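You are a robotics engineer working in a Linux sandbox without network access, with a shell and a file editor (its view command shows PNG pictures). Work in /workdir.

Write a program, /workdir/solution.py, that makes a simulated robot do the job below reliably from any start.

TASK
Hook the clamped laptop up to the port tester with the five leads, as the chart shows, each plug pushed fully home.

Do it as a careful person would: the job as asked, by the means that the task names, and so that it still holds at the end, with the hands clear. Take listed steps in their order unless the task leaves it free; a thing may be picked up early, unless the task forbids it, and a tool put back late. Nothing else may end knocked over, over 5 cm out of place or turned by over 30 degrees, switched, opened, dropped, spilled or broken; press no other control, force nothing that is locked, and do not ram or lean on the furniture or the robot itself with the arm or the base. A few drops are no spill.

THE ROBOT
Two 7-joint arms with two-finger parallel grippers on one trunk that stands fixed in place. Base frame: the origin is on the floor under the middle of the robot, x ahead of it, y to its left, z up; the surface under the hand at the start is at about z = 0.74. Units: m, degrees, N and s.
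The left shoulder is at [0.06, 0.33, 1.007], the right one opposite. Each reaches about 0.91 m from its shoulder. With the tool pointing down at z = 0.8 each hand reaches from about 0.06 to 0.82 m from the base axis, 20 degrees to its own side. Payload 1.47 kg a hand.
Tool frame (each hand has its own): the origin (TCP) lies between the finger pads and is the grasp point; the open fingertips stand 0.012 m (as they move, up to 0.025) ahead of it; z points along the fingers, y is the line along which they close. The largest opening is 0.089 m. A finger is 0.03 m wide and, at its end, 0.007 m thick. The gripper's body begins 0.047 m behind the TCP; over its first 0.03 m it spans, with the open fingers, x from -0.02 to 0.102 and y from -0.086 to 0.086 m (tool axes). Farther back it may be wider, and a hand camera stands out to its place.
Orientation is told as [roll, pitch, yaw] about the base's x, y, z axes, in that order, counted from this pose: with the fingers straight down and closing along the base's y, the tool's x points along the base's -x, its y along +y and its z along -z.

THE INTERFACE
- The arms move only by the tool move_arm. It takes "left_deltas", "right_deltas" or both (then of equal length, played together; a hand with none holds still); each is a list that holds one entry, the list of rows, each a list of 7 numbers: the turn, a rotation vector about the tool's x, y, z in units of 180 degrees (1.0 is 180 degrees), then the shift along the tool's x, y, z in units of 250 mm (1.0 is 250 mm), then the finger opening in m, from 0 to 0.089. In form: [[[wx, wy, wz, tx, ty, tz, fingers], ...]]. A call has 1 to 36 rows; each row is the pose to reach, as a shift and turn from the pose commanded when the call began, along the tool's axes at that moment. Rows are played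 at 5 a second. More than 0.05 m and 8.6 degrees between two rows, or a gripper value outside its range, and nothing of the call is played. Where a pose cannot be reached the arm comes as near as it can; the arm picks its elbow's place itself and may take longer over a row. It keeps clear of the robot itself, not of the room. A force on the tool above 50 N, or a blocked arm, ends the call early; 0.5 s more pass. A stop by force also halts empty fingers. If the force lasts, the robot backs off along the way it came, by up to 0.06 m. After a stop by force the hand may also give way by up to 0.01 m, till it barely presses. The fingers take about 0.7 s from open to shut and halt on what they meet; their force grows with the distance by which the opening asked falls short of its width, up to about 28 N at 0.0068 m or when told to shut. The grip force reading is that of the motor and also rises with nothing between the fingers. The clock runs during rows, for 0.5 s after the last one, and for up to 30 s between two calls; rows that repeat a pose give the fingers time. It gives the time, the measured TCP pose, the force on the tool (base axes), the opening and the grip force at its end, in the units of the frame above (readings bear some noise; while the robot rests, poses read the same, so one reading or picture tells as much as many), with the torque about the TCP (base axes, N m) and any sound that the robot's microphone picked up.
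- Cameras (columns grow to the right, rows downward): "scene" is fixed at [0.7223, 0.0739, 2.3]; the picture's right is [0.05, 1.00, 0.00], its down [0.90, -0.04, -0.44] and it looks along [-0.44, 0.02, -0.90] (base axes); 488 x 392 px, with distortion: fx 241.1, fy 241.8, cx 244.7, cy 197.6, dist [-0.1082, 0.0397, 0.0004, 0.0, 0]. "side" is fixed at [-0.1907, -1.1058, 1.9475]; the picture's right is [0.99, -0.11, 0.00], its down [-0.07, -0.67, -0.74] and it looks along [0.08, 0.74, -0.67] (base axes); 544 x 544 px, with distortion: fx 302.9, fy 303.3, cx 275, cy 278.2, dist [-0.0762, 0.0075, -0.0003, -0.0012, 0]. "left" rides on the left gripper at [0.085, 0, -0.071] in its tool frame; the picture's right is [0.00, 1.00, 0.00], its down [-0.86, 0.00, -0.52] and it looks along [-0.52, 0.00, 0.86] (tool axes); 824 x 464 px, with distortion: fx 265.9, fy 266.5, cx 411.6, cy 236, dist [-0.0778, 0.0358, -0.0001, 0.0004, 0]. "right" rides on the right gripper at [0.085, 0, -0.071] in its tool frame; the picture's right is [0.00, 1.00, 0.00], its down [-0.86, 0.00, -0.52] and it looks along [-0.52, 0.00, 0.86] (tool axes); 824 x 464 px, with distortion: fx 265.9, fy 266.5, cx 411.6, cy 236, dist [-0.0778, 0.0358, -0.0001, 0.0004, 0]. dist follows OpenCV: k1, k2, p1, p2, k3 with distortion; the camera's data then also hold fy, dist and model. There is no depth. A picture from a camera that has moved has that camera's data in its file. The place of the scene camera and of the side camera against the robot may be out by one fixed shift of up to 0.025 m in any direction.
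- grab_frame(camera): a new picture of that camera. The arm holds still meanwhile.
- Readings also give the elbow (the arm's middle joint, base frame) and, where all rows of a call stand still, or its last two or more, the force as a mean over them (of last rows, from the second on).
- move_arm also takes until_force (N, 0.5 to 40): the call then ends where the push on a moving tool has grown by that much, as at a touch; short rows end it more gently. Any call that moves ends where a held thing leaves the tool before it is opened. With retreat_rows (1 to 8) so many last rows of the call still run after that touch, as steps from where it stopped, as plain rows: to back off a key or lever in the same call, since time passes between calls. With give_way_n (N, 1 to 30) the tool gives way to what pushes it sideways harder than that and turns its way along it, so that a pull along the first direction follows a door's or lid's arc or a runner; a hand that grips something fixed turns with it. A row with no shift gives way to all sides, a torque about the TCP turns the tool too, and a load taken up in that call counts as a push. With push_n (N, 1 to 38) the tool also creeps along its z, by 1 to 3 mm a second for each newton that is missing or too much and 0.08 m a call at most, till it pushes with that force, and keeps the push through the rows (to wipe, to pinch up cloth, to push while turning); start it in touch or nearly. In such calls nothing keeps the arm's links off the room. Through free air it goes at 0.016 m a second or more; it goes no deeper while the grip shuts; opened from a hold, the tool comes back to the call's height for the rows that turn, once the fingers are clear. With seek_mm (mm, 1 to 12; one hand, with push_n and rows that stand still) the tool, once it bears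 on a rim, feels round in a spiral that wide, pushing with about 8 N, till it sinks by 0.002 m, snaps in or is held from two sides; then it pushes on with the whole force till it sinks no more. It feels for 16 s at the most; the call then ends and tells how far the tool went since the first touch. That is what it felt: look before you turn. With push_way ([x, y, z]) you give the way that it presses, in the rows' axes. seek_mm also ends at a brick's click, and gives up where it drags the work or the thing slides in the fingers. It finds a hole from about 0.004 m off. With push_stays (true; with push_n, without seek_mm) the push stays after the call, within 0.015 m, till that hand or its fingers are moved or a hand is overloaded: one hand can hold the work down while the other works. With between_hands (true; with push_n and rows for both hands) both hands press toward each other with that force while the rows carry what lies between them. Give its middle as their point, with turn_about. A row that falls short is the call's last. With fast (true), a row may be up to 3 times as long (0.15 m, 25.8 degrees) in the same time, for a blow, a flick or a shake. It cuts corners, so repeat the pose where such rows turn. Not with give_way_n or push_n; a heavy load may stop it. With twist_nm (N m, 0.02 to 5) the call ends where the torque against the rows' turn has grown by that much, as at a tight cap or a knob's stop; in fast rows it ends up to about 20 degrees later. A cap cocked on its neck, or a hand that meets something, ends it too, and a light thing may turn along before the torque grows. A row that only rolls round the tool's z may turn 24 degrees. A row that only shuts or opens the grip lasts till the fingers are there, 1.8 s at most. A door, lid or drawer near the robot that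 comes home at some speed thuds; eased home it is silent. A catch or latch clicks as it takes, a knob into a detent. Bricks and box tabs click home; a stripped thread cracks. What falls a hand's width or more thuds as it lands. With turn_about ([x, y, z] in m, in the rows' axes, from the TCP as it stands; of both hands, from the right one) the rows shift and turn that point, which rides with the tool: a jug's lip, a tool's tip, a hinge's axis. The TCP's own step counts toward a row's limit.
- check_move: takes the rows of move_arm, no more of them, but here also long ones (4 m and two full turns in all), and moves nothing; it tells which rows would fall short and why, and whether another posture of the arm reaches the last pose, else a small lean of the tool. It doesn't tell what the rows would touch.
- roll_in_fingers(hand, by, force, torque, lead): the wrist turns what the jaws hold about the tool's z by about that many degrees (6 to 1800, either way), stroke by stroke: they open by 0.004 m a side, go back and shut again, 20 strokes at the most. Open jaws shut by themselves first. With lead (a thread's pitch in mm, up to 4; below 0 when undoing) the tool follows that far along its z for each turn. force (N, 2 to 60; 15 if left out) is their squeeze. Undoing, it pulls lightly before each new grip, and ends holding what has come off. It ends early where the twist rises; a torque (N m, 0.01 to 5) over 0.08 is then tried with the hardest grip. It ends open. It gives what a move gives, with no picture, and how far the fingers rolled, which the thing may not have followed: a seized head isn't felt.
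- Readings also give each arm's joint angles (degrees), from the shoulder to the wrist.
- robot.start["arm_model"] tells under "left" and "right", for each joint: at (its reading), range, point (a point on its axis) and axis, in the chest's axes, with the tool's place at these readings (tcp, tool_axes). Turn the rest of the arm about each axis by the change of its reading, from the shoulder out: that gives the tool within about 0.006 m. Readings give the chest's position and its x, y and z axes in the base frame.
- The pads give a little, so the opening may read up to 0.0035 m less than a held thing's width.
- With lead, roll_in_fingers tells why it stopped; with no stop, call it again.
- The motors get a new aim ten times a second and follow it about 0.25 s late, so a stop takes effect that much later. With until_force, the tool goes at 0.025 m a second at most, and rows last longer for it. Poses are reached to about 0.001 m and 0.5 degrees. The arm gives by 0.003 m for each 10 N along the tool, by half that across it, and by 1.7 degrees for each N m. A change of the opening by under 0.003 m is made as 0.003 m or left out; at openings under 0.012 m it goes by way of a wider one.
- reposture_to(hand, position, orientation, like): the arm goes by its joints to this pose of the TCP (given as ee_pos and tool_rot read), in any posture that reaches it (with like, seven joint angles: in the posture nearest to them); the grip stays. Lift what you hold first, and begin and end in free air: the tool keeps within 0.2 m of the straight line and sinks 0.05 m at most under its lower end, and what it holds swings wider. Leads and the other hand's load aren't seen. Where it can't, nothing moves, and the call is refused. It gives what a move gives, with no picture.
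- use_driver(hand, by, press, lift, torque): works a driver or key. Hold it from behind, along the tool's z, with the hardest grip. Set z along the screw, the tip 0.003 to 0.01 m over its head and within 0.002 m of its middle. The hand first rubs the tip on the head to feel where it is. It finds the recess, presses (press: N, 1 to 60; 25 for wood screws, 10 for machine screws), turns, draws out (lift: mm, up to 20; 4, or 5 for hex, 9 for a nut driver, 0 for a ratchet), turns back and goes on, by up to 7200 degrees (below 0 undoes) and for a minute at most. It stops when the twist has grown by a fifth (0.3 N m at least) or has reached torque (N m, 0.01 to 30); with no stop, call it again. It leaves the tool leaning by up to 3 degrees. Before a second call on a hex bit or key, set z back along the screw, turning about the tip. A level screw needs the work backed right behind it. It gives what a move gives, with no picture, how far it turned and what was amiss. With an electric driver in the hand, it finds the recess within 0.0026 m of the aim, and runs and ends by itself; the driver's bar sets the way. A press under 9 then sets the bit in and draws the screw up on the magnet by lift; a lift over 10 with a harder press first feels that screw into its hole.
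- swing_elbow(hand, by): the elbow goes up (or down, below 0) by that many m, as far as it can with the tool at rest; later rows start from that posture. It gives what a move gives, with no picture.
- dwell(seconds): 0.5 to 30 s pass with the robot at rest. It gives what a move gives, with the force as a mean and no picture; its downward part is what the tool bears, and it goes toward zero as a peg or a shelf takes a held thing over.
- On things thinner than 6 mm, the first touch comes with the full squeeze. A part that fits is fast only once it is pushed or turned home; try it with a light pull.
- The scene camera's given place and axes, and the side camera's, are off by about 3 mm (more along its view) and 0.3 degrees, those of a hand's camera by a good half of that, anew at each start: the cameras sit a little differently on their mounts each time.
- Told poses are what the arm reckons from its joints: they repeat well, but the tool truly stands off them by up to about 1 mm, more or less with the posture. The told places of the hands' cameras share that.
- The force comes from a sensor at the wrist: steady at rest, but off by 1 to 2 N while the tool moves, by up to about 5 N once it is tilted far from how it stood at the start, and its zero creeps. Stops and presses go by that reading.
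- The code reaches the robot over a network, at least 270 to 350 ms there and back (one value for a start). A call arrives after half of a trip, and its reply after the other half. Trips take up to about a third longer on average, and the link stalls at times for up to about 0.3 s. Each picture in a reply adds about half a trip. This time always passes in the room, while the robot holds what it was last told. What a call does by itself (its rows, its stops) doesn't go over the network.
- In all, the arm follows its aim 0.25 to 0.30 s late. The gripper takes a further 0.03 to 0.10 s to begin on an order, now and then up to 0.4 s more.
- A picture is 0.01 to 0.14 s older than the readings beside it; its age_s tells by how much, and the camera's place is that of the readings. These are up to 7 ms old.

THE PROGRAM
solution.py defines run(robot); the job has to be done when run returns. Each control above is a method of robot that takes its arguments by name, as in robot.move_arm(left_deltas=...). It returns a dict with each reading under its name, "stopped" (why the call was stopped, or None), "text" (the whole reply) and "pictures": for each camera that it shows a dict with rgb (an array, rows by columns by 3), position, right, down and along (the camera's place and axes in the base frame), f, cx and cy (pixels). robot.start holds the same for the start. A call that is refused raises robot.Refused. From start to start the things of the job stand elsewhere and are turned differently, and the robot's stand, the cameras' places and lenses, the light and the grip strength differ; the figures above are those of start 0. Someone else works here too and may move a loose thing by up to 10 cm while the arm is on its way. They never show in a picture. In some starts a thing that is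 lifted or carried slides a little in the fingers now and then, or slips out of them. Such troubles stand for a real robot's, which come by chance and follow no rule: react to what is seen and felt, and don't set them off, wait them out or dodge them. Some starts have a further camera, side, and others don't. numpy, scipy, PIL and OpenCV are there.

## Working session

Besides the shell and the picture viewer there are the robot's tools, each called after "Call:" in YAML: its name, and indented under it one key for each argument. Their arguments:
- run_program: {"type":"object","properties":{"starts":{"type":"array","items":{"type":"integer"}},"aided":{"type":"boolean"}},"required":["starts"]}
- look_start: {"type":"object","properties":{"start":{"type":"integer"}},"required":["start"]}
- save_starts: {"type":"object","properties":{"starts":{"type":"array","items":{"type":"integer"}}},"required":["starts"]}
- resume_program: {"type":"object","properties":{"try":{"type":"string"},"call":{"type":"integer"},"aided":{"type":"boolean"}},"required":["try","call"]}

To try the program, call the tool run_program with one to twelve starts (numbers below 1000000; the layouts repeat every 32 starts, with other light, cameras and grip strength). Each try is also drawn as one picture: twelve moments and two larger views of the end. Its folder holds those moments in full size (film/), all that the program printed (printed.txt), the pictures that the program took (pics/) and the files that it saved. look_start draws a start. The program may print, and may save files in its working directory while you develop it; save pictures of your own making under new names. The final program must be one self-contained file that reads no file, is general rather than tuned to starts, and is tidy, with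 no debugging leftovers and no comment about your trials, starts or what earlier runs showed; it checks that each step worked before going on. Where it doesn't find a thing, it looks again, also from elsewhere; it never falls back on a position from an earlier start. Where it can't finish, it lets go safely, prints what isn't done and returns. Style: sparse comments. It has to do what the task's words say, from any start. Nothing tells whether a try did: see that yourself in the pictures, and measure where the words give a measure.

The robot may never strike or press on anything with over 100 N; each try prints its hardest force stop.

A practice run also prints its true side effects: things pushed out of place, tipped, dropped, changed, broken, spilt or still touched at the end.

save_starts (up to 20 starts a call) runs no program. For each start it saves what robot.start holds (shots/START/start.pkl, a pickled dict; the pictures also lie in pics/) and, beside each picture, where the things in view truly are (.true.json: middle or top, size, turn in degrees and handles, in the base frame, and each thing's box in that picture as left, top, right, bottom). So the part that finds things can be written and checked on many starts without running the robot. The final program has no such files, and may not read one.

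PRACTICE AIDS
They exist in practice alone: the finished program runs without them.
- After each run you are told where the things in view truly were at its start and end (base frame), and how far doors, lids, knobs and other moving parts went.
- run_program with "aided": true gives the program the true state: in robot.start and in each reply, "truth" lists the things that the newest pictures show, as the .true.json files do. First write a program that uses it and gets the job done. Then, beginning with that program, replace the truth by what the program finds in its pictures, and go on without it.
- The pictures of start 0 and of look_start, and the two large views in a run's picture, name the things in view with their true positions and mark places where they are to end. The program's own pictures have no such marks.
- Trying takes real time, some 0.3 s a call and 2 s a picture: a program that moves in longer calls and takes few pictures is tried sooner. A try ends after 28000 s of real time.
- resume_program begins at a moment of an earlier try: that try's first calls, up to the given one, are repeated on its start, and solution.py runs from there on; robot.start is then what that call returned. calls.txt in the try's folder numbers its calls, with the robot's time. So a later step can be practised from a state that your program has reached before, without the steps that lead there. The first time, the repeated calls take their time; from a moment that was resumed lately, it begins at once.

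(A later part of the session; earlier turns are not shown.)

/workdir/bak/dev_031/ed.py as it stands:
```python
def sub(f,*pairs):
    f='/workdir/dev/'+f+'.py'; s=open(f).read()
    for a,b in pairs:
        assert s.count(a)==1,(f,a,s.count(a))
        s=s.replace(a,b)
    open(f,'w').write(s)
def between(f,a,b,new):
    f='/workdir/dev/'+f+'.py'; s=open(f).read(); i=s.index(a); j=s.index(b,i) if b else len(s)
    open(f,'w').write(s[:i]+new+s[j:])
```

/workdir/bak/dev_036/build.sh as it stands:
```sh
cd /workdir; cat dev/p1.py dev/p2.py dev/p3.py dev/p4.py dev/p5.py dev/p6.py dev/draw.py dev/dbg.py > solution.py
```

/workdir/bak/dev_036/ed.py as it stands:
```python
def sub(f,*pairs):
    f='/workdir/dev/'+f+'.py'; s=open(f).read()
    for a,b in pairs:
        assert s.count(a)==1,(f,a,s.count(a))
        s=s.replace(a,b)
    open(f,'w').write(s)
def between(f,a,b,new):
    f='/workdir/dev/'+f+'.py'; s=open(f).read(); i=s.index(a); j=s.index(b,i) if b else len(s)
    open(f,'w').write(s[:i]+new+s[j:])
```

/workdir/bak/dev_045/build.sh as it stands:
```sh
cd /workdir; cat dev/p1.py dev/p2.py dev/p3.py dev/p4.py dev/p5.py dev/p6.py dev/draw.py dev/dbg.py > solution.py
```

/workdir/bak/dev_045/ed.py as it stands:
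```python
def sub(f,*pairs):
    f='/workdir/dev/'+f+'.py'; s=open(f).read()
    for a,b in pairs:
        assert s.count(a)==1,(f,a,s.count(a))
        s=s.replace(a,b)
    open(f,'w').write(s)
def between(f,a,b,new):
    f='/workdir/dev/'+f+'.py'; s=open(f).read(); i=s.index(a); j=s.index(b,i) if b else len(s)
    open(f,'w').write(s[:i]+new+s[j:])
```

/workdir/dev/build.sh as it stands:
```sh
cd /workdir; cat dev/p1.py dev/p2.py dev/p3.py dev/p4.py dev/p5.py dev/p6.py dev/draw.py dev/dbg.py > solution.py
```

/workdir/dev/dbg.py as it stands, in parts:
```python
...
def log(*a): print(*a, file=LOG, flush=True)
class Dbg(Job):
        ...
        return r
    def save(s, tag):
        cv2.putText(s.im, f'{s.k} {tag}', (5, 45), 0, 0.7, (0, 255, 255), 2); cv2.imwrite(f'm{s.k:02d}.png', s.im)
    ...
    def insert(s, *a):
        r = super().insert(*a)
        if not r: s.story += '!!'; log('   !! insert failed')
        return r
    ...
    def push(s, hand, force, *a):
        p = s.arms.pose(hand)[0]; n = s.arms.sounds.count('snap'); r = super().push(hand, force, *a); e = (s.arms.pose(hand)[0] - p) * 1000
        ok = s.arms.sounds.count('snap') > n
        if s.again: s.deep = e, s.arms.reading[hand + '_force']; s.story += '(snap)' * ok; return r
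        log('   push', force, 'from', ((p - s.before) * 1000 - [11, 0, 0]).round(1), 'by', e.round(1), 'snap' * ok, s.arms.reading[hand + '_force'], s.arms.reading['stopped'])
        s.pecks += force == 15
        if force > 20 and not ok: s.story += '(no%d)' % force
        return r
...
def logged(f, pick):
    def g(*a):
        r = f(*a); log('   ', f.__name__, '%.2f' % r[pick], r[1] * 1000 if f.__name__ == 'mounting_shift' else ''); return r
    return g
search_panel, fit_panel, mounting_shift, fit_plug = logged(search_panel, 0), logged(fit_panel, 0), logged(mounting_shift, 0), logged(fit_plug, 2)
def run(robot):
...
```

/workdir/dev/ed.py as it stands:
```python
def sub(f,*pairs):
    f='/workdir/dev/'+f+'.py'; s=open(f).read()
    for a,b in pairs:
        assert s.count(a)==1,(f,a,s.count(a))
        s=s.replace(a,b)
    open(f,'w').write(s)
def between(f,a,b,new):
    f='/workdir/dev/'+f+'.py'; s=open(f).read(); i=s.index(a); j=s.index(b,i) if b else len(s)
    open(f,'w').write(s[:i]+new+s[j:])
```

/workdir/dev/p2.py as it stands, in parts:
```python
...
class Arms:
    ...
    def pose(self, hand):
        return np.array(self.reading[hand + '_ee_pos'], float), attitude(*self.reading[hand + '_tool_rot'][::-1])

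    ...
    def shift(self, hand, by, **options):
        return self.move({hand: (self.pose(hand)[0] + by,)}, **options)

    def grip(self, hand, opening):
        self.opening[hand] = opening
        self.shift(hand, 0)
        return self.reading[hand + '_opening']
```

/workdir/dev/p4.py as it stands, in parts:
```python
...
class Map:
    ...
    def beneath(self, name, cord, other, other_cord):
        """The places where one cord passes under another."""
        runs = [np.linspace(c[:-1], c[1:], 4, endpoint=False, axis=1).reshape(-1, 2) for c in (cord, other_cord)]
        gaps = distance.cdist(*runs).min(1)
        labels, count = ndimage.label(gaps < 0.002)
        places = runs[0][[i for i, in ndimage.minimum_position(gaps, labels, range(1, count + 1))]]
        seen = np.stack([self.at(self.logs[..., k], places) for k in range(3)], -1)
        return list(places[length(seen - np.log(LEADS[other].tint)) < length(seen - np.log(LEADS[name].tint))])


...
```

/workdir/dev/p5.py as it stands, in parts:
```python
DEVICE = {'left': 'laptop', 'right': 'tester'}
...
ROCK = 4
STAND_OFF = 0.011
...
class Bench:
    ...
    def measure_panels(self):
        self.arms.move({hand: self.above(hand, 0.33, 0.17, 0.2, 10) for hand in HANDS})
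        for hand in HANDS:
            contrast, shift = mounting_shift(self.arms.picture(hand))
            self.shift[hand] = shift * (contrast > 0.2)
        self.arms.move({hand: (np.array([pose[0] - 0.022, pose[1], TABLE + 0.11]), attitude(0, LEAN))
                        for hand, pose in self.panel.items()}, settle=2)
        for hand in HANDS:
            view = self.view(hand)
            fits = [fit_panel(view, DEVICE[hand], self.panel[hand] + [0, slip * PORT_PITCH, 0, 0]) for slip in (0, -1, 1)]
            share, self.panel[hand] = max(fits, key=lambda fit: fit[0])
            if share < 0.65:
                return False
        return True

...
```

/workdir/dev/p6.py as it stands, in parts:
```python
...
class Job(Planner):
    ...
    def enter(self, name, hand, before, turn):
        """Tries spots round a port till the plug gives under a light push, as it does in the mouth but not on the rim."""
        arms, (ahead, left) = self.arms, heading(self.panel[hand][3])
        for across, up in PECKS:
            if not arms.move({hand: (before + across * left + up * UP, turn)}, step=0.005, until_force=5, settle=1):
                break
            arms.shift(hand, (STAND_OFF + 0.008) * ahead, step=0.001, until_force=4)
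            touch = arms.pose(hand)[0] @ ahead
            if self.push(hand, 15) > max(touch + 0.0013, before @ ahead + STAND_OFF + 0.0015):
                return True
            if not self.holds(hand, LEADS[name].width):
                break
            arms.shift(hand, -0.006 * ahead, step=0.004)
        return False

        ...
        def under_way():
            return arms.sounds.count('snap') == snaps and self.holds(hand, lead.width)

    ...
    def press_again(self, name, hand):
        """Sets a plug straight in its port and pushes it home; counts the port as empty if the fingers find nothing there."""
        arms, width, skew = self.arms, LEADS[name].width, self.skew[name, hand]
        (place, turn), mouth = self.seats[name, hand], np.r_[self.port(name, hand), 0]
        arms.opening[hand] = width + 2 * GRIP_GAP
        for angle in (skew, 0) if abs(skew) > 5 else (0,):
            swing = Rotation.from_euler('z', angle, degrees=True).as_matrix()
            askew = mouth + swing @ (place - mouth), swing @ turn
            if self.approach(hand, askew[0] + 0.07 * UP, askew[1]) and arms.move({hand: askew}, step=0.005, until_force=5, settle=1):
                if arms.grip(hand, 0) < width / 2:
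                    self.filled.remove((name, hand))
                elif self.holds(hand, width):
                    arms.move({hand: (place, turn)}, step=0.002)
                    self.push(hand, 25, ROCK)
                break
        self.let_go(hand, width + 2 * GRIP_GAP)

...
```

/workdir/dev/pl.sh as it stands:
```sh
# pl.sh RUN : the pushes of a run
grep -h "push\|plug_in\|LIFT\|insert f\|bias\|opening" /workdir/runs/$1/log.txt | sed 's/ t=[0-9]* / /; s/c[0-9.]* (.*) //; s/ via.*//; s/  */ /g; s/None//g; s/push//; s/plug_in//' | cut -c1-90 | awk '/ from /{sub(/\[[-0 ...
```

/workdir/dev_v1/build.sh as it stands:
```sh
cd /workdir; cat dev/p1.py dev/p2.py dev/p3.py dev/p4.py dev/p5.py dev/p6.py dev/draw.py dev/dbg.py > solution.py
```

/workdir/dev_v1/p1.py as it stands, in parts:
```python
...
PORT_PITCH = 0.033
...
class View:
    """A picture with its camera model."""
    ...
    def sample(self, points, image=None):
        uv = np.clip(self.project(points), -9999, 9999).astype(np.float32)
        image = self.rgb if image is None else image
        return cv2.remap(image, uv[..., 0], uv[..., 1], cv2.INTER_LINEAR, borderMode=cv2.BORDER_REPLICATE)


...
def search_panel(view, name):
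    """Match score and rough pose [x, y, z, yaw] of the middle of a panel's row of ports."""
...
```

```bash
cd /workdir; python - <<'E'
import sys; sys.path.insert(0,'dev')
from ed import *
sub('p6',("""            if self.push(hand, 15) > max(touch + 0.0013, before @ ahead + STAND_OFF + 0.0015):""","""            if self.push(hand, 15) > touch + 0.0017:"""),
("""                    self.push(hand, 25, ROCK)""","""                    self.push(hand, 29)"""))
E
sh dev/build.sh; head -42 runs/044_start163/log.txt | tr '\n' ' ' | sed 's/  */ /g'; echo; ls runs/044_start163/pics | grep png | head -32 | tr '\n' ' '; cat dev/last.py | head -20; cat > dev/t30.py <<'E'
import sys,json,glob,cv2,numpy as np,time
sys.path.insert(0,'/workdir'); import importlib
exec(open('/workdir/dev/p1.py').read())
np.set_printoptions(precision=4,suppress=True)
def load(f):
    d=json.load(open(f[:-4]+'.json')); d['rgb']=cv2.imread(f)[...,::-1]; return d
if __name__=='__main__':
    fs=sorted(glob.glob('/workdir/runs/044_start163/pics/*_right.png'))[:12]
    for f in fs[0::3]: print(f[-13:],search_panel(View(load(f)),'tester'))
    cv2.imwrite('/workdir/v/a.png',np.vstack([np.hstack([cv2.imread(f) for f in fs[i:i+3:2]]) for i in (0,9)]))
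E
python dev/t30.py
```

```text
 search_panel 0.90 search_panel 0.91 mounting_shift 0.52 [ 0. -0.2 5.2] mounting_shift 0.32 [ 0.8 1.5 -2.4] fit_panel 0.95 fit_panel 0.39 fit_panel 0.42 fit_panel 0.26 fit_panel 0.18 fit_panel 0.42 search_panel 0.94 search_panel 0.86 mounting_shift 0.51 [ 0. -0.2 5.2] mounting_shift 0.32 [ 0.8 1.7 -2.7] fit_panel 0.93 fit_panel 0.37 fit_panel 0.41 fit_panel 0.02 fit_panel 0.17 fit_panel 0.02 search_panel 0.86 search_panel 0.90 mounting_shift 0.51 [ 0. -0.2 5.2] mounting_shift 0.31 [ 0.8 1.7 -2.7] fit_panel 0.96 fit_panel 0.39 fit_panel 0.41 fit_panel 0.47 fit_panel 0.18 fit_panel 0.50 search_panel 0.93 search_panel 0.90 mounting_shift 0.51 [ 0.1 -0.2 5.3] mounting_shift 0.31 [ 0.8 1.5 -2.4] fit_panel 0.94 fit_panel 0.40 fit_panel 0.40 fit_panel 0.83 fit_panel 0.50 fit_panel 0.47 reposture left reposture right 
000_left.png 000_right.png 000_scene.png 000_side.png 002_left.png 003_right.png 006_left.png 007_right.png 010_left.png 011_right.png 013_left.png 014_right.png 017_left.png 018_right.png 021_left.png 022_right.png 024_left.png 025_right.png 028_left.png 029_right.png 032_left.png 033_right.png 035_left.png 036_right.png 039_left.png 040_right.png 046_left.png 047_right.png 050_left.png 067_left.png 068_right.png 071_right.png import sys,glob; sys.path.insert(0,'dev'); import mont
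r=sorted(glob.glob('runs/0*'))[-1]; n=int(sys.argv[1])
fs=sorted(glob.glob(r+'/pics/*.png'),key=lambda f:int(f.split('/')[-1].split('_')[0]))[-n:]
mont.mont(fs,'v/a.png',2,z=float(sys.argv[2]) if len(sys.argv)>2 else 1)
000_right.png (0.9133427143096924, array([ 0.677 , -0.2042,  0.782 ,  0.    ]))
011_right.png (0.8567063808441162, array([ 0.677 , -0.2012,  0.782 ,  0.    ]))
022_right.png (0.9034357666969299, array([ 0.677 , -0.2042,  0.782 ,  0.    ]))
033_right.png (0.900397539138794, array([ 0.68  , -0.2027,  0.782 ,  0.    ]))
```

View /workdir/v/a.png

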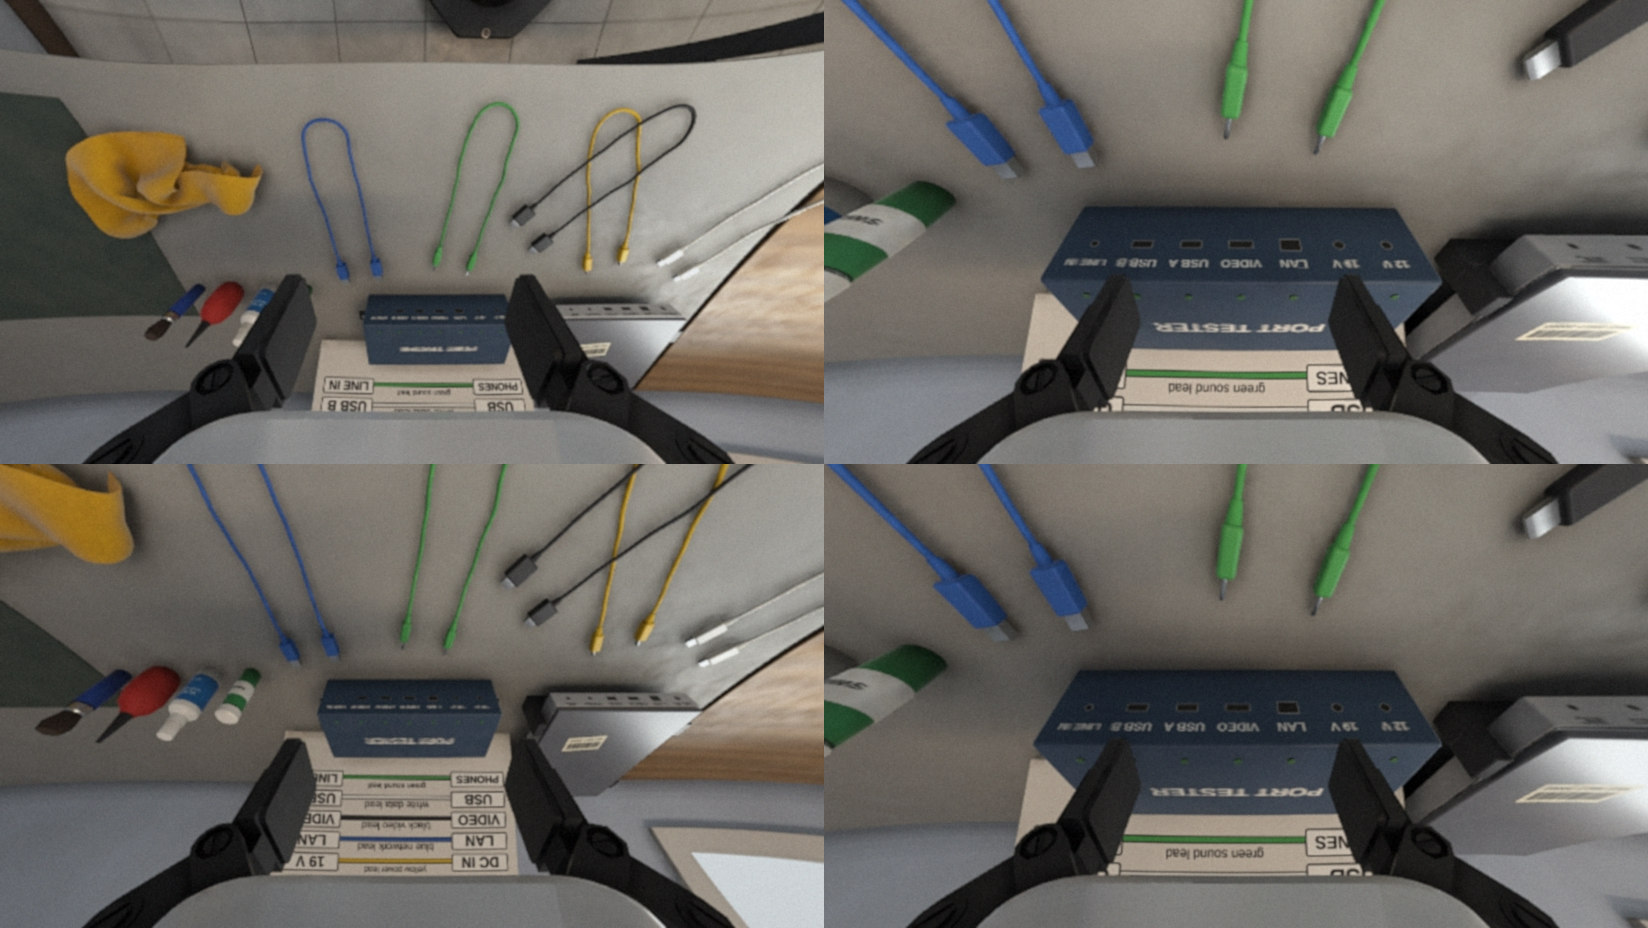

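```bash
cd /workdir; python - <<'E'
import sys; sys.path.insert(0,'dev')
from ed import *
sub('p5',("""            fits = [fit_panel(view, DEVICE[hand], self.panel[hand] + [0, slip * PORT_PITCH, 0, 0]) for slip in (0, -1, 1)]
""","""            fits = [fit_panel(view, DEVICE[hand], self.panel[hand] + [depth, slip * PORT_PITCH, 0, 0])
                    for depth in (0, -0.006, 0.006, -0.012, 0.012) for slip in (0, -1, 1)]
"""))
sub('dbg',("search_panel, fit_panel, mounting_shift, fit_plug = logged(search_panel, 0), logged(fit_panel, 0),","search_panel, mounting_shift, fit_plug = logged(search_panel, 0),"),
("    def save(s, tag):","    def measure_panels(s):\n        r = super().measure_panels(); log('   panels', r, s.panel); s.story += '(panel)' * (not r); return r\n    def save(s, tag):"))
E
sh dev/build.sh; cat > dev/t31.py <<'E'
import sys; sys.path.insert(0,'/workdir/dev')
from t30 import *
import pickle,re
for r in sorted(glob.glob('/workdir/runs/044*'))+sorted(glob.glob('/workdir/runs/038*')):
    s=pickle.load(open(r+'/s00.pkl','rb')); out=[]
    for hand,dev,n in (('left','laptop','006'),('right','tester','007')):
        sc,rough=search_panel(View(load(f'{r}/pics/000_{hand}.png')),dev)
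        v=View(load(f'{r}/pics/{n}_{hand}.png'),s['shift'][hand]); t=time.time()
        fits=[fit_panel(v,dev,rough+[d,0,0,0]) for d in (0,-.006,.006,-.012,.012)]
        b=max(fits,key=lambda f:f[0])
        out.append('%.0fmm %s %s %.1fs'%((rough[0]-b[1][0])*1000,' '.join('%.2f'%f[0] for f in fits),((b[1]-s['panel'][hand])*[1000,1000,1000,1]).round(1),(time.time()-t)/5))
    print(r[-8:],' | '.join(out))
E
python dev/t31.py
```

```text
start103 -5mm 0.94 0.20 0.94 0.29 0.16 [0. 0. 0. 0.] 0.3s | -0mm 0.85 0.85 0.85 0.01 0.04 [-0. -0.  0.  0.] 0.5s
start110 -1mm 0.92 0.22 0.92 0.30 0.17 [-0. -0.  0. -0.] 0.3s | -2mm 0.84 0.84 0.84 0.01 0.05 [0. 0. 0. 0.] 0.5s
start132 -3mm 0.91 0.16 0.91 0.28 0.09 [0. 0. 0. 0.] 0.3s | -0mm 0.83 0.83 0.07 0.01 0.08 [0. 0. 0. 0.] 0.5s
start135 -5mm 0.92 0.07 0.92 0.27 0.11 [0. 0. 0. 0.] 0.3s | -2mm 0.82 0.28 0.82 0.01 0.02 [ 0. -0. -0.  0.] 0.5s
start160 -3mm 0.92 0.20 0.92 0.29 0.15 [-0.  0.  0.  0.] 0.3s | -2mm 0.83 0.33 0.83 0.01 0.06 [-0. -0.  0.  0.] 0.5s
start161 -2mm 0.92 0.22 0.92 0.31 0.15 [-0.  0.  0.  0.] 0.3s | -3mm 0.85 0.01 0.85 0.01 0.06 [0. 0. 0. 0.] 0.5s
start162 -5mm 0.92 0.23 0.92 0.29 0.15 [0. 0. 0. 0.] 0.3s | -2mm 0.86 0.86 0.86 0.01 0.09 [ 0.  0. -0. -0.] 0.5s
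start163 -2mm 0.95 0.21 0.95 0.18 0.13 [ 0.   0.1  0.1 -0.1] 0.3s | -8mm 0.26 0.01 0.84 0.02 0.84 [ 0.  -0.1 -0.2 -0. ] 0.6s
start103 -5mm 0.94 0.21 0.94 0.31 0.14 [-0.  0.  0. -0.] 0.3s | -0mm 0.85 0.85 0.85 0.01 0.01 [ 0.  0. -0. -0.] 0.5s
start106 0mm 0.93 0.93 0.19 0.20 0.17 [0. 0. 0. 0.] 0.3s | -5mm 0.85 0.01 0.85 0.02 0.08 [0. 0. 0. 0.] 0.5s
start107 2mm 0.93 0.93 0.14 0.15 0.15 [0. 0. 0. 0.] 0.3s | -5mm 0.85 0.01 0.85 0.01 0.08 [ 0.  0. -0. -0.] 0.5s
start108 -5mm 0.94 0.21 0.94 0.26 0.15 [ 0. -0. -0.  0.] 0.3s | -2mm 0.85 0.85 0.85 0.01 0.07 [ 0.  0. -0. -0.] 0.6s
start110 -1mm 0.92 0.22 0.92 0.31 0.14 [0. 0. 0. 0.] 0.3s | -2mm 0.84 0.84 0.84 0.01 0.04 [ 0.  0. -0. -0.] 0.5s
start111 -3mm 0.93 0.21 0.93 0.26 0.12 [0. 0. 0. 0.] 0.3s | -1mm 0.84 0.84 0.84 0.01 0.06 [0. 0. 0. 0.] 0.5s
start132 -3mm 0.95 0.16 0.95 0.28 0.17 [0. 0. 0. 0.] 0.3s | -0mm 0.82 0.82 0.06 0.01 0.10 [ 0. -0. -0.  0.] 0.5s
start135 -5mm 0.92 0.21 0.92 0.28 0.15 [ 0.  0. -0.  0.] 0.3s | -2mm 0.84 0.28 0.84 0.01 0.02 [0. 0. 0. 0.] 0.5s
```

```bash
cd /workdir; python - <<'E'
import sys; sys.path.insert(0,'dev')
from ed import *
sub('p5',("for depth in (0, -0.006, 0.006, -0.012, 0.012)","for depth in (0, -0.009, 0.009)"))
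E
sh dev/build.sh; python -c "import solution"; cp -r dev bak/dev_051
```

```text
(no output)
```

Call:
run_program:
  starts: [16,17,18,19,20,21,22,23]

```text
start 16: the program ran to its end; ended at 947 s after 414 calls; force stops 0; side effects: none; picture: runs/051_start16/film.png
truly, at the start (base frame, m): power lead middle [0.414, 0.166, 0.743]; power plug middle [0.551, 0.167, 0.746], turned -102.0 degrees; power plug middle [0.539, 0.11, 0.746], turned -102.0 degrees; network lead middle [0.4, -0.225, 0.744]; network plug middle [0.536, -0.198, 0.747], turned -88.0 degrees; network plug middle [0.536, -0.256, 0.747], turned -91.0 degrees; video lead middle [0.386, 0.0, 0.743]; video plug middle [0.512, 0.055, 0.746], turned -79.0 degrees; video plug middle [0.523, -0.002, 0.746], turned -79.0 degrees; data lead middle [0.472, 0.299, 0.743]; data plug middle [0.606, 0.331, 0.745], turned -89.0 degrees; data plug middle [0.607, 0.273, 0.745], turned -89.0 degrees; sound lead middle [0.385, -0.15, 0.744]; sound plug middle [0.507, -0.069, 0.745], turned -63.0 degrees; sound plug middle [0.514, -0.125, 0.745], turned -68.0 degrees
truly, at the end (base frame, m): power lead middle [0.519, 0.08, 0.76]; power plug middle [0.621, 0.242, 0.781], turned -90.0 degrees; power plug middle [0.621, -0.084, 0.782], turned -90.0 degrees; network lead middle [0.517, 0.047, 0.765]; network plug middle [0.622, -0.117, 0.782], turned 90.0 degrees; network plug middle [0.622, 0.209, 0.781], turned 90.0 degrees; video lead middle [0.52, 0.014, 0.757]; video plug middle [0.62, 0.176, 0.781], turned -90.0 degrees; video plug middle [0.62, -0.15, 0.782], turned -90.0 degrees; data lead middle [0.53, -0.035, 0.764]; data plug middle [0.62, 0.143, 0.782], turned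 -90.0 degrees; data plug middle [0.621, -0.216, 0.782], turned -90.0 degrees; sound lead middle [0.53, -0.07, 0.761]; sound plug middle [0.623, 0.11, 0.782], turned -89.0 degrees; sound plug middle [0.623, -0.249, 0.782], turned -90.0 degrees; swab tube middle [0.625, -0.387, 0.784], turned -90.0 degrees
10 filled  Iv Iv Ls Is dp dp Ip Ip dn dn Ln4~(no21)(no25)(no29)(no35)(no29)!! dn dn dd Ld5 Id Ln4~ InPPPPPPPPPP

start 17: the program ran to its end; ended at 821 s after 382 calls; force stops 0; side effects: none; picture: runs/051_start17/film.png
truly, at the start (base frame, m): power lead middle [0.535, 0.078, 0.743]; power plug middle [0.668, 0.113, 0.746], turned -88.0 degrees; power plug middle [0.671, 0.055, 0.746], turned -88.0 degrees; network lead middle [0.548, -0.301, 0.743]; network plug middle [0.685, -0.28, 0.747], turned -94.0 degrees; network plug middle [0.682, -0.338, 0.747], turned -94.0 degrees; video lead middle [0.555, -0.099, 0.743]; video plug middle [0.657, -0.007, 0.746], turned -60.0 degrees; video plug middle [0.686, -0.058, 0.746], turned -60.0 degrees; data lead middle [0.505, 0.166, 0.743]; data plug middle [0.624, 0.235, 0.745], turned -72.0 degrees; data plug middle [0.642, 0.179, 0.745], turned -72.0 degrees; sound lead middle [0.528, -0.215, 0.743]; sound plug middle [0.66, -0.17, 0.745], turned -83.0 degrees; sound plug middle [0.667, -0.228, 0.745], turned -83.0 degrees
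truly, at the end (base frame, m): power lead middle [0.619, 0.03, 0.759]; power plug middle [0.721, 0.193, 0.782], turned -90.0 degrees; power plug middle [0.721, -0.134, 0.782], turned -90.0 degrees; network lead middle [0.618, -0.004, 0.762]; network plug middle [0.722, 0.16, 0.782], turned -90.0 degrees; network plug middle [0.722, -0.167, 0.782], turned -90.0 degrees; video lead middle [0.619, -0.036, 0.759]; video plug middle [0.72, 0.126, 0.782], turned -89.0 degrees; video plug middle [0.72, -0.199, 0.781], turned -90.0 degrees; data lead middle [0.63, -0.086, 0.763]; data plug middle [0.72, 0.094, 0.782], turned -90.0 degrees; data plug middle [0.72, -0.266, 0.781], turned -90.0 degrees; sound lead middle [0.63, -0.12, 0.761]; sound plug middle [0.723, 0.06, 0.782], turned -89.0 degrees; sound plug middle [0.723, -0.298, 0.782], turned -91.0 degrees; swab tube middle [0.725, -0.437, 0.784], turned -90.0 degrees
10 filled  Iv Iv dp Ip Ip ds ds Is rs Is dd rd Id Id dn dn rn In InPPPPPPPPPP

start 18: the program ran to its end; ended at 866 s after 404 calls; force stops 0; side effects: none; picture: runs/051_start18/film.png
truly, at the start (base frame, m): power lead middle [0.494, 0.147, 0.743]; power plug middle [0.601, 0.159, 0.746], turned -62.0 degrees; power plug middle [0.628, 0.108, 0.746], turned -62.0 degrees; network lead middle [0.418, -0.184, 0.743]; network plug middle [0.537, -0.111, 0.747], turned -70.0 degrees; network plug middle [0.556, -0.165, 0.747], turned -70.0 degrees; video lead middle [0.387, 0.093, 0.743]; video plug middle [0.522, 0.117, 0.746], turned -92.0 degrees; video plug middle [0.52, 0.059, 0.746], turned -92.0 degrees; data lead middle [0.302, 0.34, 0.741]; data plug middle [0.437, 0.362, 0.745], turned -93.0 degrees; data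 plug middle [0.434, 0.304, 0.745], turned -93.0 degrees; sound lead middle [0.427, -0.074, 0.743]; sound plug middle [0.54, 0.008, 0.745], turned -66.0 degrees; sound plug middle [0.564, -0.045, 0.745], turned -66.0 degrees; swab tube middle [0.625, -0.287, 0.784], turned -90.0 degrees
truly, at the end (base frame, m): power lead middle [0.527, 0.19, 0.758]; power plug middle [0.62, 0.343, 0.782], turned -90.0 degrees; power plug middle [0.621, 0.016, 0.782], turned -90.0 degrees; network lead middle [0.519, 0.146, 0.762]; network plug middle [0.622, 0.309, 0.782], turned -90.0 degrees; network plug middle [0.622, -0.017, 0.782], turned -90.0 degrees; video lead middle [0.52, 0.114, 0.759]; video plug middle [0.62, 0.276, 0.782], turned -90.0 degrees; video plug middle [0.62, -0.05, 0.782], turned -89.0 degrees; data lead middle [0.53, 0.064, 0.765]; data plug middle [0.62, 0.244, 0.781], turned -90.0 degrees; data plug middle [0.62, -0.116, 0.781], turned -90.0 degrees; sound lead middle [0.529, 0.031, 0.761]; sound plug middle [0.623, 0.211, 0.782], turned -90.0 degrees; sound plug middle [0.623, -0.149, 0.782], turned -90.0 degrees; swab tube middle [0.625, -0.287, 0.784], turned -90.0 degrees
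10 filled  dp Lp Ip dv Iv Iv(3) ds ds Is Is dn dn rn dn In In(3) rd Id IdPPPPPPPPPP

start 19: the program ran to its end; ended at 796 s after 385 calls; force stops 0; side effects: none; picture: runs/051_start19/film.png
truly, at the start (base frame, m): power lead middle [0.458, 0.103, 0.746]; power plug middle [0.591, 0.124, 0.746], turned -95.0 degrees; power plug middle [0.586, 0.066, 0.746], turned -95.0 degrees; network lead middle [0.405, -0.191, 0.743]; network plug middle [0.537, -0.148, 0.747], turned -84.0 degrees; network plug middle [0.543, -0.205, 0.747], turned -84.0 degrees; video lead middle [0.385, 0.099, 0.743]; video plug middle [0.518, 0.067, 0.746], turned -116.0 degrees; video plug middle [0.493, 0.014, 0.746], turned -116.0 degrees; data lead middle [0.471, 0.281, 0.743]; data plug middle [0.602, 0.24, 0.745], turned -120.0 degrees; data plug middle [0.573, 0.19, 0.745], turned -120.0 degrees; sound lead middle [0.432, -0.013, 0.743]; sound plug middle [0.575, -0.03, 0.745], turned -123.0 degrees; sound plug middle [0.544, -0.079, 0.745], turned -123.0 degrees; swab tube middle [0.625, -0.337, 0.784], turned -90.0 degrees
truly, at the end (base frame, m): power lead middle [0.52, 0.127, 0.76]; power plug middle [0.621, 0.293, 0.782], turned -90.0 degrees; power plug middle [0.62, -0.033, 0.782], turned -93.0 degrees; network lead middle [0.519, 0.098, 0.762]; network plug middle [0.622, 0.26, 0.782], turned -92.0 degrees; network plug middle [0.622, -0.066, 0.782], turned -90.0 degrees; video lead middle [0.52, 0.064, 0.76]; video plug middle [0.62, 0.226, 0.782], turned -90.0 degrees; video plug middle [0.62, -0.1, 0.782], turned -89.0 degrees; data lead middle [0.53, 0.014, 0.763]; data plug middle [0.62, 0.193, 0.781], turned -90.0 degrees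; data plug middle [0.62, -0.166, 0.781], turned -90.0 degrees; sound lead middle [0.53, -0.023, 0.762]; sound plug middle [0.623, 0.161, 0.782], turned -90.0 degrees; sound plug middle [0.623, -0.198, 0.782], turned -91.0 degrees; swab tube middle [0.625, -0.337, 0.784], turned -90.0 degrees
10 filled  Ip Ip dv dv Iv Iv ds ds Is(2) Is dd rd Id Id dn dn rn In InPPPPPPPPPP

start 20: the program ran to its end; ended at 901 s after 424 calls; force stops 0; side effects: none; picture: runs/051_start20/film.png
truly, at the start (base frame, m): power lead middle [0.451, 0.193, 0.747]; power plug middle [0.583, 0.161, 0.746], turned -116.0 degrees; power plug middle [0.558, 0.109, 0.746], turned -116.0 degrees; network lead middle [0.401, -0.191, 0.743]; network plug middle [0.535, -0.232, 0.747], turned -119.0 degrees; network plug middle [0.506, -0.282, 0.747], turned -119.0 degrees; video lead middle [0.332, -0.111, 0.743]; video plug middle [0.464, -0.072, 0.746], turned -84.0 degrees; video plug middle [0.469, -0.129, 0.746], turned -89.0 degrees; data lead middle [0.375, 0.171, 0.743]; data plug middle [0.474, 0.266, 0.745], turned -59.0 degrees; data plug middle [0.505, 0.216, 0.745], turned -59.0 degrees; sound lead middle [0.454, -0.158, 0.745]; sound plug middle [0.585, -0.116, 0.745], turned -84.0 degrees; sound plug middle [0.591, -0.174, 0.745], turned -84.0 degrees
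truly, at the end (base frame, m): power lead middle [0.518, 0.08, 0.759]; power plug middle [0.621, 0.242, 0.781], turned -89.0 degrees; power plug middle [0.621, -0.084, 0.782], turned -91.0 degrees; network lead middle [0.519, 0.045, 0.761]; network plug middle [0.622, 0.209, 0.782], turned -90.0 degrees; network plug middle [0.622, -0.117, 0.782], turned -90.0 degrees; video lead middle [0.54, 0.008, 0.766]; video plug middle [0.62, -0.15, 0.781], turned -90.0 degrees; video plug middle [0.62, 0.176, 0.782], turned -88.0 degrees; data lead middle [0.531, -0.036, 0.762]; data plug middle [0.62, 0.143, 0.781], turned -90.0 degrees; data plug middle [0.62, -0.216, 0.782], turned -90.0 degrees; sound lead middle [0.541, -0.054, 0.762]; sound plug middle [0.623, -0.249, 0.782], turned 90.0 degrees; sound plug middle [0.623, 0.11, 0.782], turned 91.0 degrees; swab tube middle [0.625, -0.387, 0.784], turned -90.0 degrees
10 filled  Lv(3) rv! Iv4~! dv5 rv! Iv4~! dv6 Ip Ip dv6 rv! ds Ls Is Iv rd dd Id Id(3) dn rn In InPPPPPPPPPP

start 21: the program ran to its end; ended at 791 s after 348 calls; force stops 0; side effects: none; picture: runs/051_start21/film.png
truly, at the start (base frame, m): power lead middle [0.355, 0.136, 0.743]; power plug middle [0.488, 0.174, 0.746], turned -86.0 degrees; power plug middle [0.491, 0.116, 0.746], turned -86.0 degrees; network lead middle [0.434, -0.196, 0.744]; network plug middle [0.572, -0.204, 0.747], turned -105.0 degrees; network plug middle [0.558, -0.26, 0.747], turned -106.0 degrees; video lead middle [0.475, -0.011, 0.743]; video plug middle [0.572, 0.089, 0.746], turned -55.0 degrees; video plug middle [0.601, 0.039, 0.746], turned -56.0 degrees; data lead middle [0.384, 0.39, 0.743]; data plug middle [0.511, 0.34, 0.745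], turned -124.0 degrees; data plug middle [0.479, 0.291, 0.745], turned -124.0 degrees; sound lead middle [0.399, -0.107, 0.745]; sound plug middle [0.517, -0.035, 0.745], turned -71.0 degrees; sound plug middle [0.538, -0.088, 0.745], turned -72.0 degrees
truly, at the end (base frame, m): power lead middle [0.52, 0.13, 0.758]; power plug middle [0.62, 0.293, 0.781], turned -89.0 degrees; power plug middle [0.621, -0.034, 0.782], turned -90.0 degrees; network lead middle [0.518, 0.096, 0.764]; network plug middle [0.622, 0.26, 0.782], turned -92.0 degrees; network plug middle [0.622, -0.066, 0.782], turned -93.0 degrees; video lead middle [0.529, 0.067, 0.768]; video plug middle [0.621, -0.099, 0.782], turned -90.0 degrees; video plug middle [0.62, 0.227, 0.782], turned 90.0 degrees; data lead middle [0.53, 0.015, 0.766]; data plug middle [0.62, 0.193, 0.782], turned -90.0 degrees; data plug middle [0.62, -0.166, 0.781], turned -90.0 degrees; sound lead middle [0.533, -0.019, 0.764]; sound plug middle [0.623, -0.199, 0.782], turned -90.0 degrees; sound plug middle [0.623, 0.16, 0.782], turned 70.0 degrees; swab tube middle [0.625, -0.337, 0.784], turned -90.0 degrees
10 filled  Ip Ip dv Lv5 Iv Ls Is dn rn In In dd rd Id IdPPPPPPPPPP

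start 22: the program ran to its end; ended at 820 s after 385 calls; force stops 0; side effects: none; picture: runs/051_start22/film.png
truly, at the start (base frame, m): power lead middle [0.512, 0.231, 0.744]; power plug middle [0.648, 0.224, 0.746], turned -105.0 degrees; power plug middle [0.633, 0.168, 0.746], turned -105.0 degrees; network lead middle [0.469, -0.21, 0.743]; network plug middle [0.608, -0.208, 0.747], turned -101.0 degrees; network plug middle [0.596, -0.265, 0.747], turned -101.0 degrees; video lead middle [0.482, -0.012, 0.743]; video plug middle [0.603, 0.053, 0.746], turned -74.0 degrees; video plug middle [0.619, -0.003, 0.746], turned -74.0 degrees; data lead middle [0.372, 0.221, 0.742]; data plug middle [0.478, 0.308, 0.745], turned -63.0 degrees; data plug middle [0.505, 0.257, 0.745], turned -63.0 degrees; sound lead middle [0.438, -0.116, 0.743]; sound plug middle [0.572, -0.075, 0.745], turned -85.0 degrees; sound plug middle [0.577, -0.133, 0.745], turned -85.0 degrees
truly, at the end (base frame, m): power lead middle [0.567, 0.128, 0.759]; power plug middle [0.67, 0.293, 0.782], turned -90.0 degrees; power plug middle [0.671, -0.034, 0.781], turned -90.0 degrees; network lead middle [0.568, 0.097, 0.763]; network plug middle [0.672, 0.26, 0.782], turned -90.0 degrees; network plug middle [0.672, -0.066, 0.781], turned -90.0 degrees; video lead middle [0.57, 0.064, 0.757]; video plug middle [0.67, 0.227, 0.782], turned -90.0 degrees; video plug middle [0.67, -0.099, 0.781], turned -90.0 degrees; data lead middle [0.58, 0.014, 0.764]; data plug middle [0.67, 0.193, 0.782], turned -90.0 degrees; data plug middle [0.67, -0.165, 0.782], turned -90.0 degrees; sound lead middle [0.58, -0.02, 0.761]; sound plug middle [0.673, 0.16, 0.782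], turned -89.0 degrees; sound plug middle [0.673, -0.199, 0.782], turned -90.0 degrees; swab tube middle [0.675, -0.337, 0.784], turned -90.0 degrees
10 filled  Iv Iv Is ds Is dp dp dp Lp Ip rd Id Id dn rn dn In dn InPPPPPPPPPP

start 23: the program ran to its end; ended at 1043 s after 462 calls; force stops 0; side effects: none; picture: runs/051_start23/film.png
truly, at the start (base frame, m): power lead middle [0.377, 0.13, 0.744]; power plug middle [0.493, 0.207, 0.746], turned -68.0 degrees; power plug middle [0.502, 0.171, 0.746], turned -61.0 degrees; network lead middle [0.444, -0.245, 0.743]; network plug middle [0.567, -0.182, 0.747], turned -75.0 degrees; network plug middle [0.583, -0.238, 0.747], turned -75.0 degrees; video lead middle [0.388, 0.102, 0.745]; video plug middle [0.519, 0.067, 0.746], turned -122.0 degrees; video plug middle [0.495, 0.016, 0.746], turned -110.0 degrees; data lead middle [0.398, 0.3, 0.743]; data plug middle [0.533, 0.322, 0.745], turned -93.0 degrees; data plug middle [0.531, 0.265, 0.745], turned -93.0 degrees; sound lead middle [0.437, -0.059, 0.743]; sound plug middle [0.573, -0.027, 0.745], turned -89.0 degrees; sound plug middle [0.574, -0.085, 0.745], turned -89.0 degrees; swab tube middle [0.625, -0.337, 0.784], turned -90.0 degrees
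truly, at the end (base frame, m): power lead middle [0.523, 0.125, 0.77]; power plug middle [0.621, 0.293, 0.782], turned 90.0 degrees; power plug middle [0.621, -0.033, 0.782], turned -93.0 degrees; network lead middle [0.518, 0.096, 0.765]; network plug middle [0.622, 0.259, 0.782], turned -90.0 degrees; network plug middle [0.622, -0.066, 0.782], turned -90.0 degrees; video lead middle [0.519, 0.062, 0.76]; video plug middle [0.62, 0.226, 0.781], turned -89.0 degrees; video plug middle [0.62, -0.1, 0.782], turned -89.0 degrees; data lead middle [0.53, 0.014, 0.763]; data plug middle [0.62, 0.194, 0.781], turned -90.0 degrees; data plug middle [0.621, -0.166, 0.781], turned -90.0 degrees; sound lead middle [0.53, -0.019, 0.76]; sound plug middle [0.623, 0.161, 0.782], turned -89.0 degrees; sound plug middle [0.623, -0.199, 0.782], turned -91.0 degrees; swab tube middle [0.625, -0.337, 0.784], turned -90.0 degrees
10 filled  Lv dv Iv ds Is Is dp dp dp dd rd! dd4 rd Id dd Id dp6 dp6 Lp4~ Ip dn dn rn In InPPPPPPPPPP
```

```bash
cd /workdir; cat > dev/chk.py <<'E'
# chk.py RUNPREFIX : chart and start/end scene crops of every try
import sys,glob,cv2,numpy as np
sys.path.insert(0,'/workdir/dev')
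from t30 import *
rows=[]
rs=sorted(glob.glob(f'/workdir/runs/{sys.argv[1]}_*'),key=lambda r:int(r.split('start')[1]))
for r in rs:
    num=lambda f:int(f.split('/')[-1].split('_')[0])
    L,R=(sorted(glob.glob(f'{r}/pics/*_{h}.png'),key=num) for h in ('left','right'))
    first=[f for f in R if np.abs(load(f)['position'][2]-1.145)<0.004]
    _,p=search_panel(View(load(R[0])),'tester')
    g=np.stack(np.meshgrid(np.arange(p[0]+.03,p[0]-.37,-.0025),np.arange(p[1]+.58,p[1]-.55,-.0025),[.745],indexing='ij'),-1)[:,:,0]
    def top(k):
        a,b=View(load(k[0])).sample(g),View(load(k[1])).sample(g); return np.where((g[...,1]>p[1]+.155)[...,None],a,b)
    firstL=[f for f in L if np.abs(load(f)['position'][2]-1.145)<0.004]
    sc=load(f'{r}/pics/000_scene.png')
    ims=[top((firstL[0],first[0])),top((firstL[-1],first[-1]))]
    row=np.hstack(ims)[...,::-1].astype(np.uint8).copy(); cv2.putText(row,r.split('start')[1],(3,20),0,.7,(0,0,255),2); rows.append(row)
h=(len(rows)+1)//2; rows+= [rows[0]*0]*(2*h-len(rows))
cv2.imwrite('/workdir/v/a.png',np.hstack([np.vstack(rows[:h]),np.vstack(rows[h:])]))
ch=[]
for r in rs:
    im=cv2.imread(sorted(glob.glob(r+'/film/*'))[-1]) if 0 else cv2.imread(r+'/film.png')[600:1000,0:640]
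    ch.append(im[150:330,430:580])
E
python dev/chk.py 051; ls runs/051_start16/film | head -20; sh dev/pl.sh 051_start16 700 | grep -i "network"; grep -n -A12 "^1 \|^4 " runs/051_start20/log.txt | cut -c1-130 | head -40
```

```text
00_0s.png
01_44s.png
02_70s.png
03_113s.png
04_168s.png
05_237s.png
06_297s.png
07_416s.png
08_578s.png
09_755s.png
10_839s.png
11_947s.png
10 call 165 LIFT network c3.5 right 0.03 (0.21 -0.20 -10) 15 from [ 9.3 -0.4 -0.2] by [8.1 1.4 0.2] 21 from [17.4 1. 0. ] by [-0.1 -0.1 -0.3] 25 from [17.3 0.9 -0.3] by [ 0.2 0. -0.3] 29 from [17.5 0.9 -0.6] by [-0.1 0.1 -0.3] 35 from [17.4 1. -0.9] by [ 0.1 0.1 -0.2] 29 from [13.6 0.4 -2.8] by [ 3.9 0.6 -0.3] !! insert failed
16 call 284 LIFT network c3.9 right 0.015 (0.25 0.14 -61) 15 from [ 5.9 0.4 -0.5] by [ 5.7 0.1 -0.2] 21 from [11.6 0.5 -0.7] by [3.9 0.2 0.2] snap 
17 call 309 network left 15 from [ 3.5 0.3 -0.5] by [ 6. 0. -0.1] 21 from [ 9.5 0.3 -0.6] by [ 4.1 -0.2 -0.1] snap 
14:1 t=116 call 45 relay video c3.0 (0.21 -0.05 68) ('left', 0, 0)  >(0.23 0.00 35)
15-    fit_plug 0.33 
16-   !! pick failed
17-2 t=125 call 50 plug_in video c3.8 (0.21 -0.05 68) left 0.015
18-    fit_plug 0.34 
19-   !! pick failed
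20-3 t=135 call 55 drag video c5.1 left (0.23 -0.09 69)>(0.24 -0.11 69)
21:4 t=156 call 66 relay video c3.0 (0.22 -0.07 70) ('left', 0, 0)  >(0.23 0.00 35)
22-    fit_plug 0.36 
23-   !! pick failed
24-5 t=165 call 71 plug_in video c3.8 (0.22 -0.07 70) left 0.045
25-    fit_plug 0.36 
26-   !! pick failed
27-6 t=175 call 76 drag video c5.5 right (0.24 -0.20 -70)>(0.22 -0.22 -61)
28-7 t=194 call 87 plug_in power c0.1 (0.06 0.15 -27) left 
29-    fit_plug 0.59 
30-   push 15 from [-2.4  0.5 -0.8] by [9.3 0.  0.1] snap [-1.4, 1.7, 0.5] None
31-8 t=227 call 103 plug_in power c0.2 (0.08 0.10 -27) right 
32-    fit_plug 0.70 
33-   push 15 from [ 0.5 -0.5  0. ] by [ 7.5  0.2 -0.1] snap [-3.2, 0.2, -1.8] None
```

View /workdir/v/a.png

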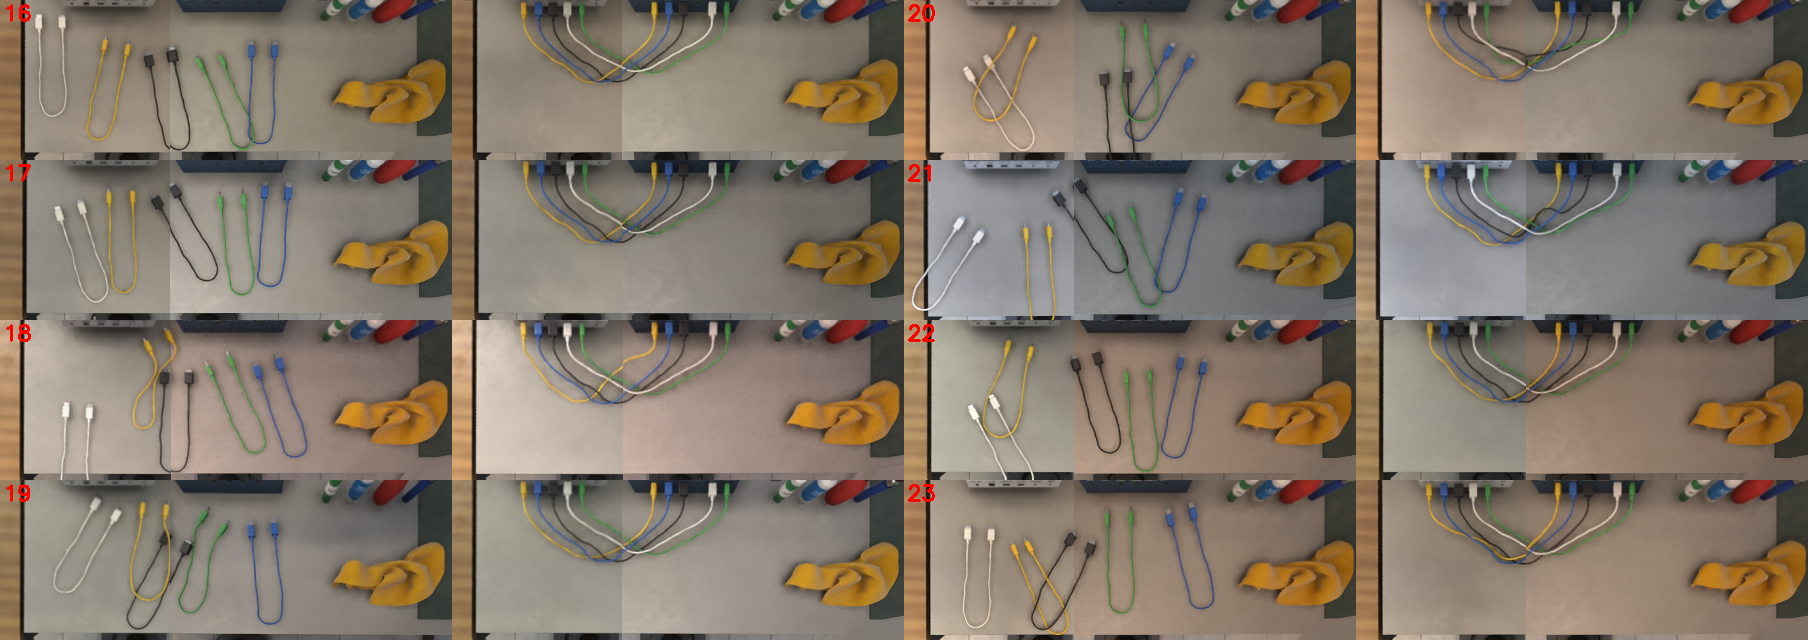

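```bash
cd /workdir; python - <<'E'
import sys; sys.path.insert(0,'dev')
from ed import *
between('p6','''            for force in (21, 25, 29, 35):''','''        if arms.sounds.count('snap') > snaps:''','''            for force in (21, 25, 29, 29, 35):
                if under_way() and (arms.pose(hand)[0] - home) @ ahead > grip.back - 0.003:
                    # The fingers have met the panel first: take the plug farther back.
                    arms.grip(hand, lead.width + 0.004)
                    arms.shift(hand, -0.007 * ahead, step=0.01, settle=1)
                    arms.grip(hand, 0)
                if under_way():
                    self.push(hand, force, ROCK)
''')
E
cat > dev/chart.py <<'E'
import sys,glob,cv2,numpy as np
sys.path.insert(0,'/workdir/dev')
from t30 import *
ims=[]
for r in sorted(glob.glob(f'/workdir/runs/{sys.argv[1]}_*'),key=lambda r:int(r.split('start')[1])):
    _,p=search_panel(View(load(r+'/pics/000_right.png')),'tester')
    fs=glob.glob(r+'/pics/*_right.png')
    c=np.array([p[0]+.176,p[1]-.04,.873]); u=np.array([np.sin(np.radians(25)),0,np.cos(np.radians(25))])
    g=c+np.arange(.15,-.15,-.0012)[:,None,None]*u+np.arange(.2,-.2,-.0012)[None,:,None]*np.array([0,1,0])
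    f=r+'/pics/000_scene.png' if 0 else None
    im=cv2.imread(r+'/film.png')[600:1000,70:570]; ims.append(im)
E
python - <<'E'
import cv2,glob,numpy as np,re
ims=[]
for s in range(16,24):
    im=cv2.imread(f'/workdir/runs/051_start{s}/film/00_0s.png'); h,w=im.shape[:2]
    ims.append(cv2.rotate(cv2.resize(im[int(h*.36):int(h*.8),int(w*.72):],(250,330),interpolation=cv2.INTER_CUBIC),cv2.ROTATE_90_COUNTERCLOCKWISE))
print(h,w)
top=np.vstack([np.hstack(ims[:4]),np.hstack(ims[4:])])
fs=sorted(glob.glob('/workdir/runs/051_start20/pics/*_left.png'),key=lambda f:int(f.split('/')[-1].split('_')[0]))
print([f[-12:-9] for f in fs[:12]])
b=np.hstack([cv2.resize(cv2.imread(f)[40:340,262:562],(440,440)) for f in (fs[5],fs[7],fs[10])])
cv2.imwrite('/workdir/v/a.png',np.vstack([top,b]))
E
```

```text
400 640
['000', '002', '006', '013', '060', '063', '066', '070', '072', '085', '089', '091']
```

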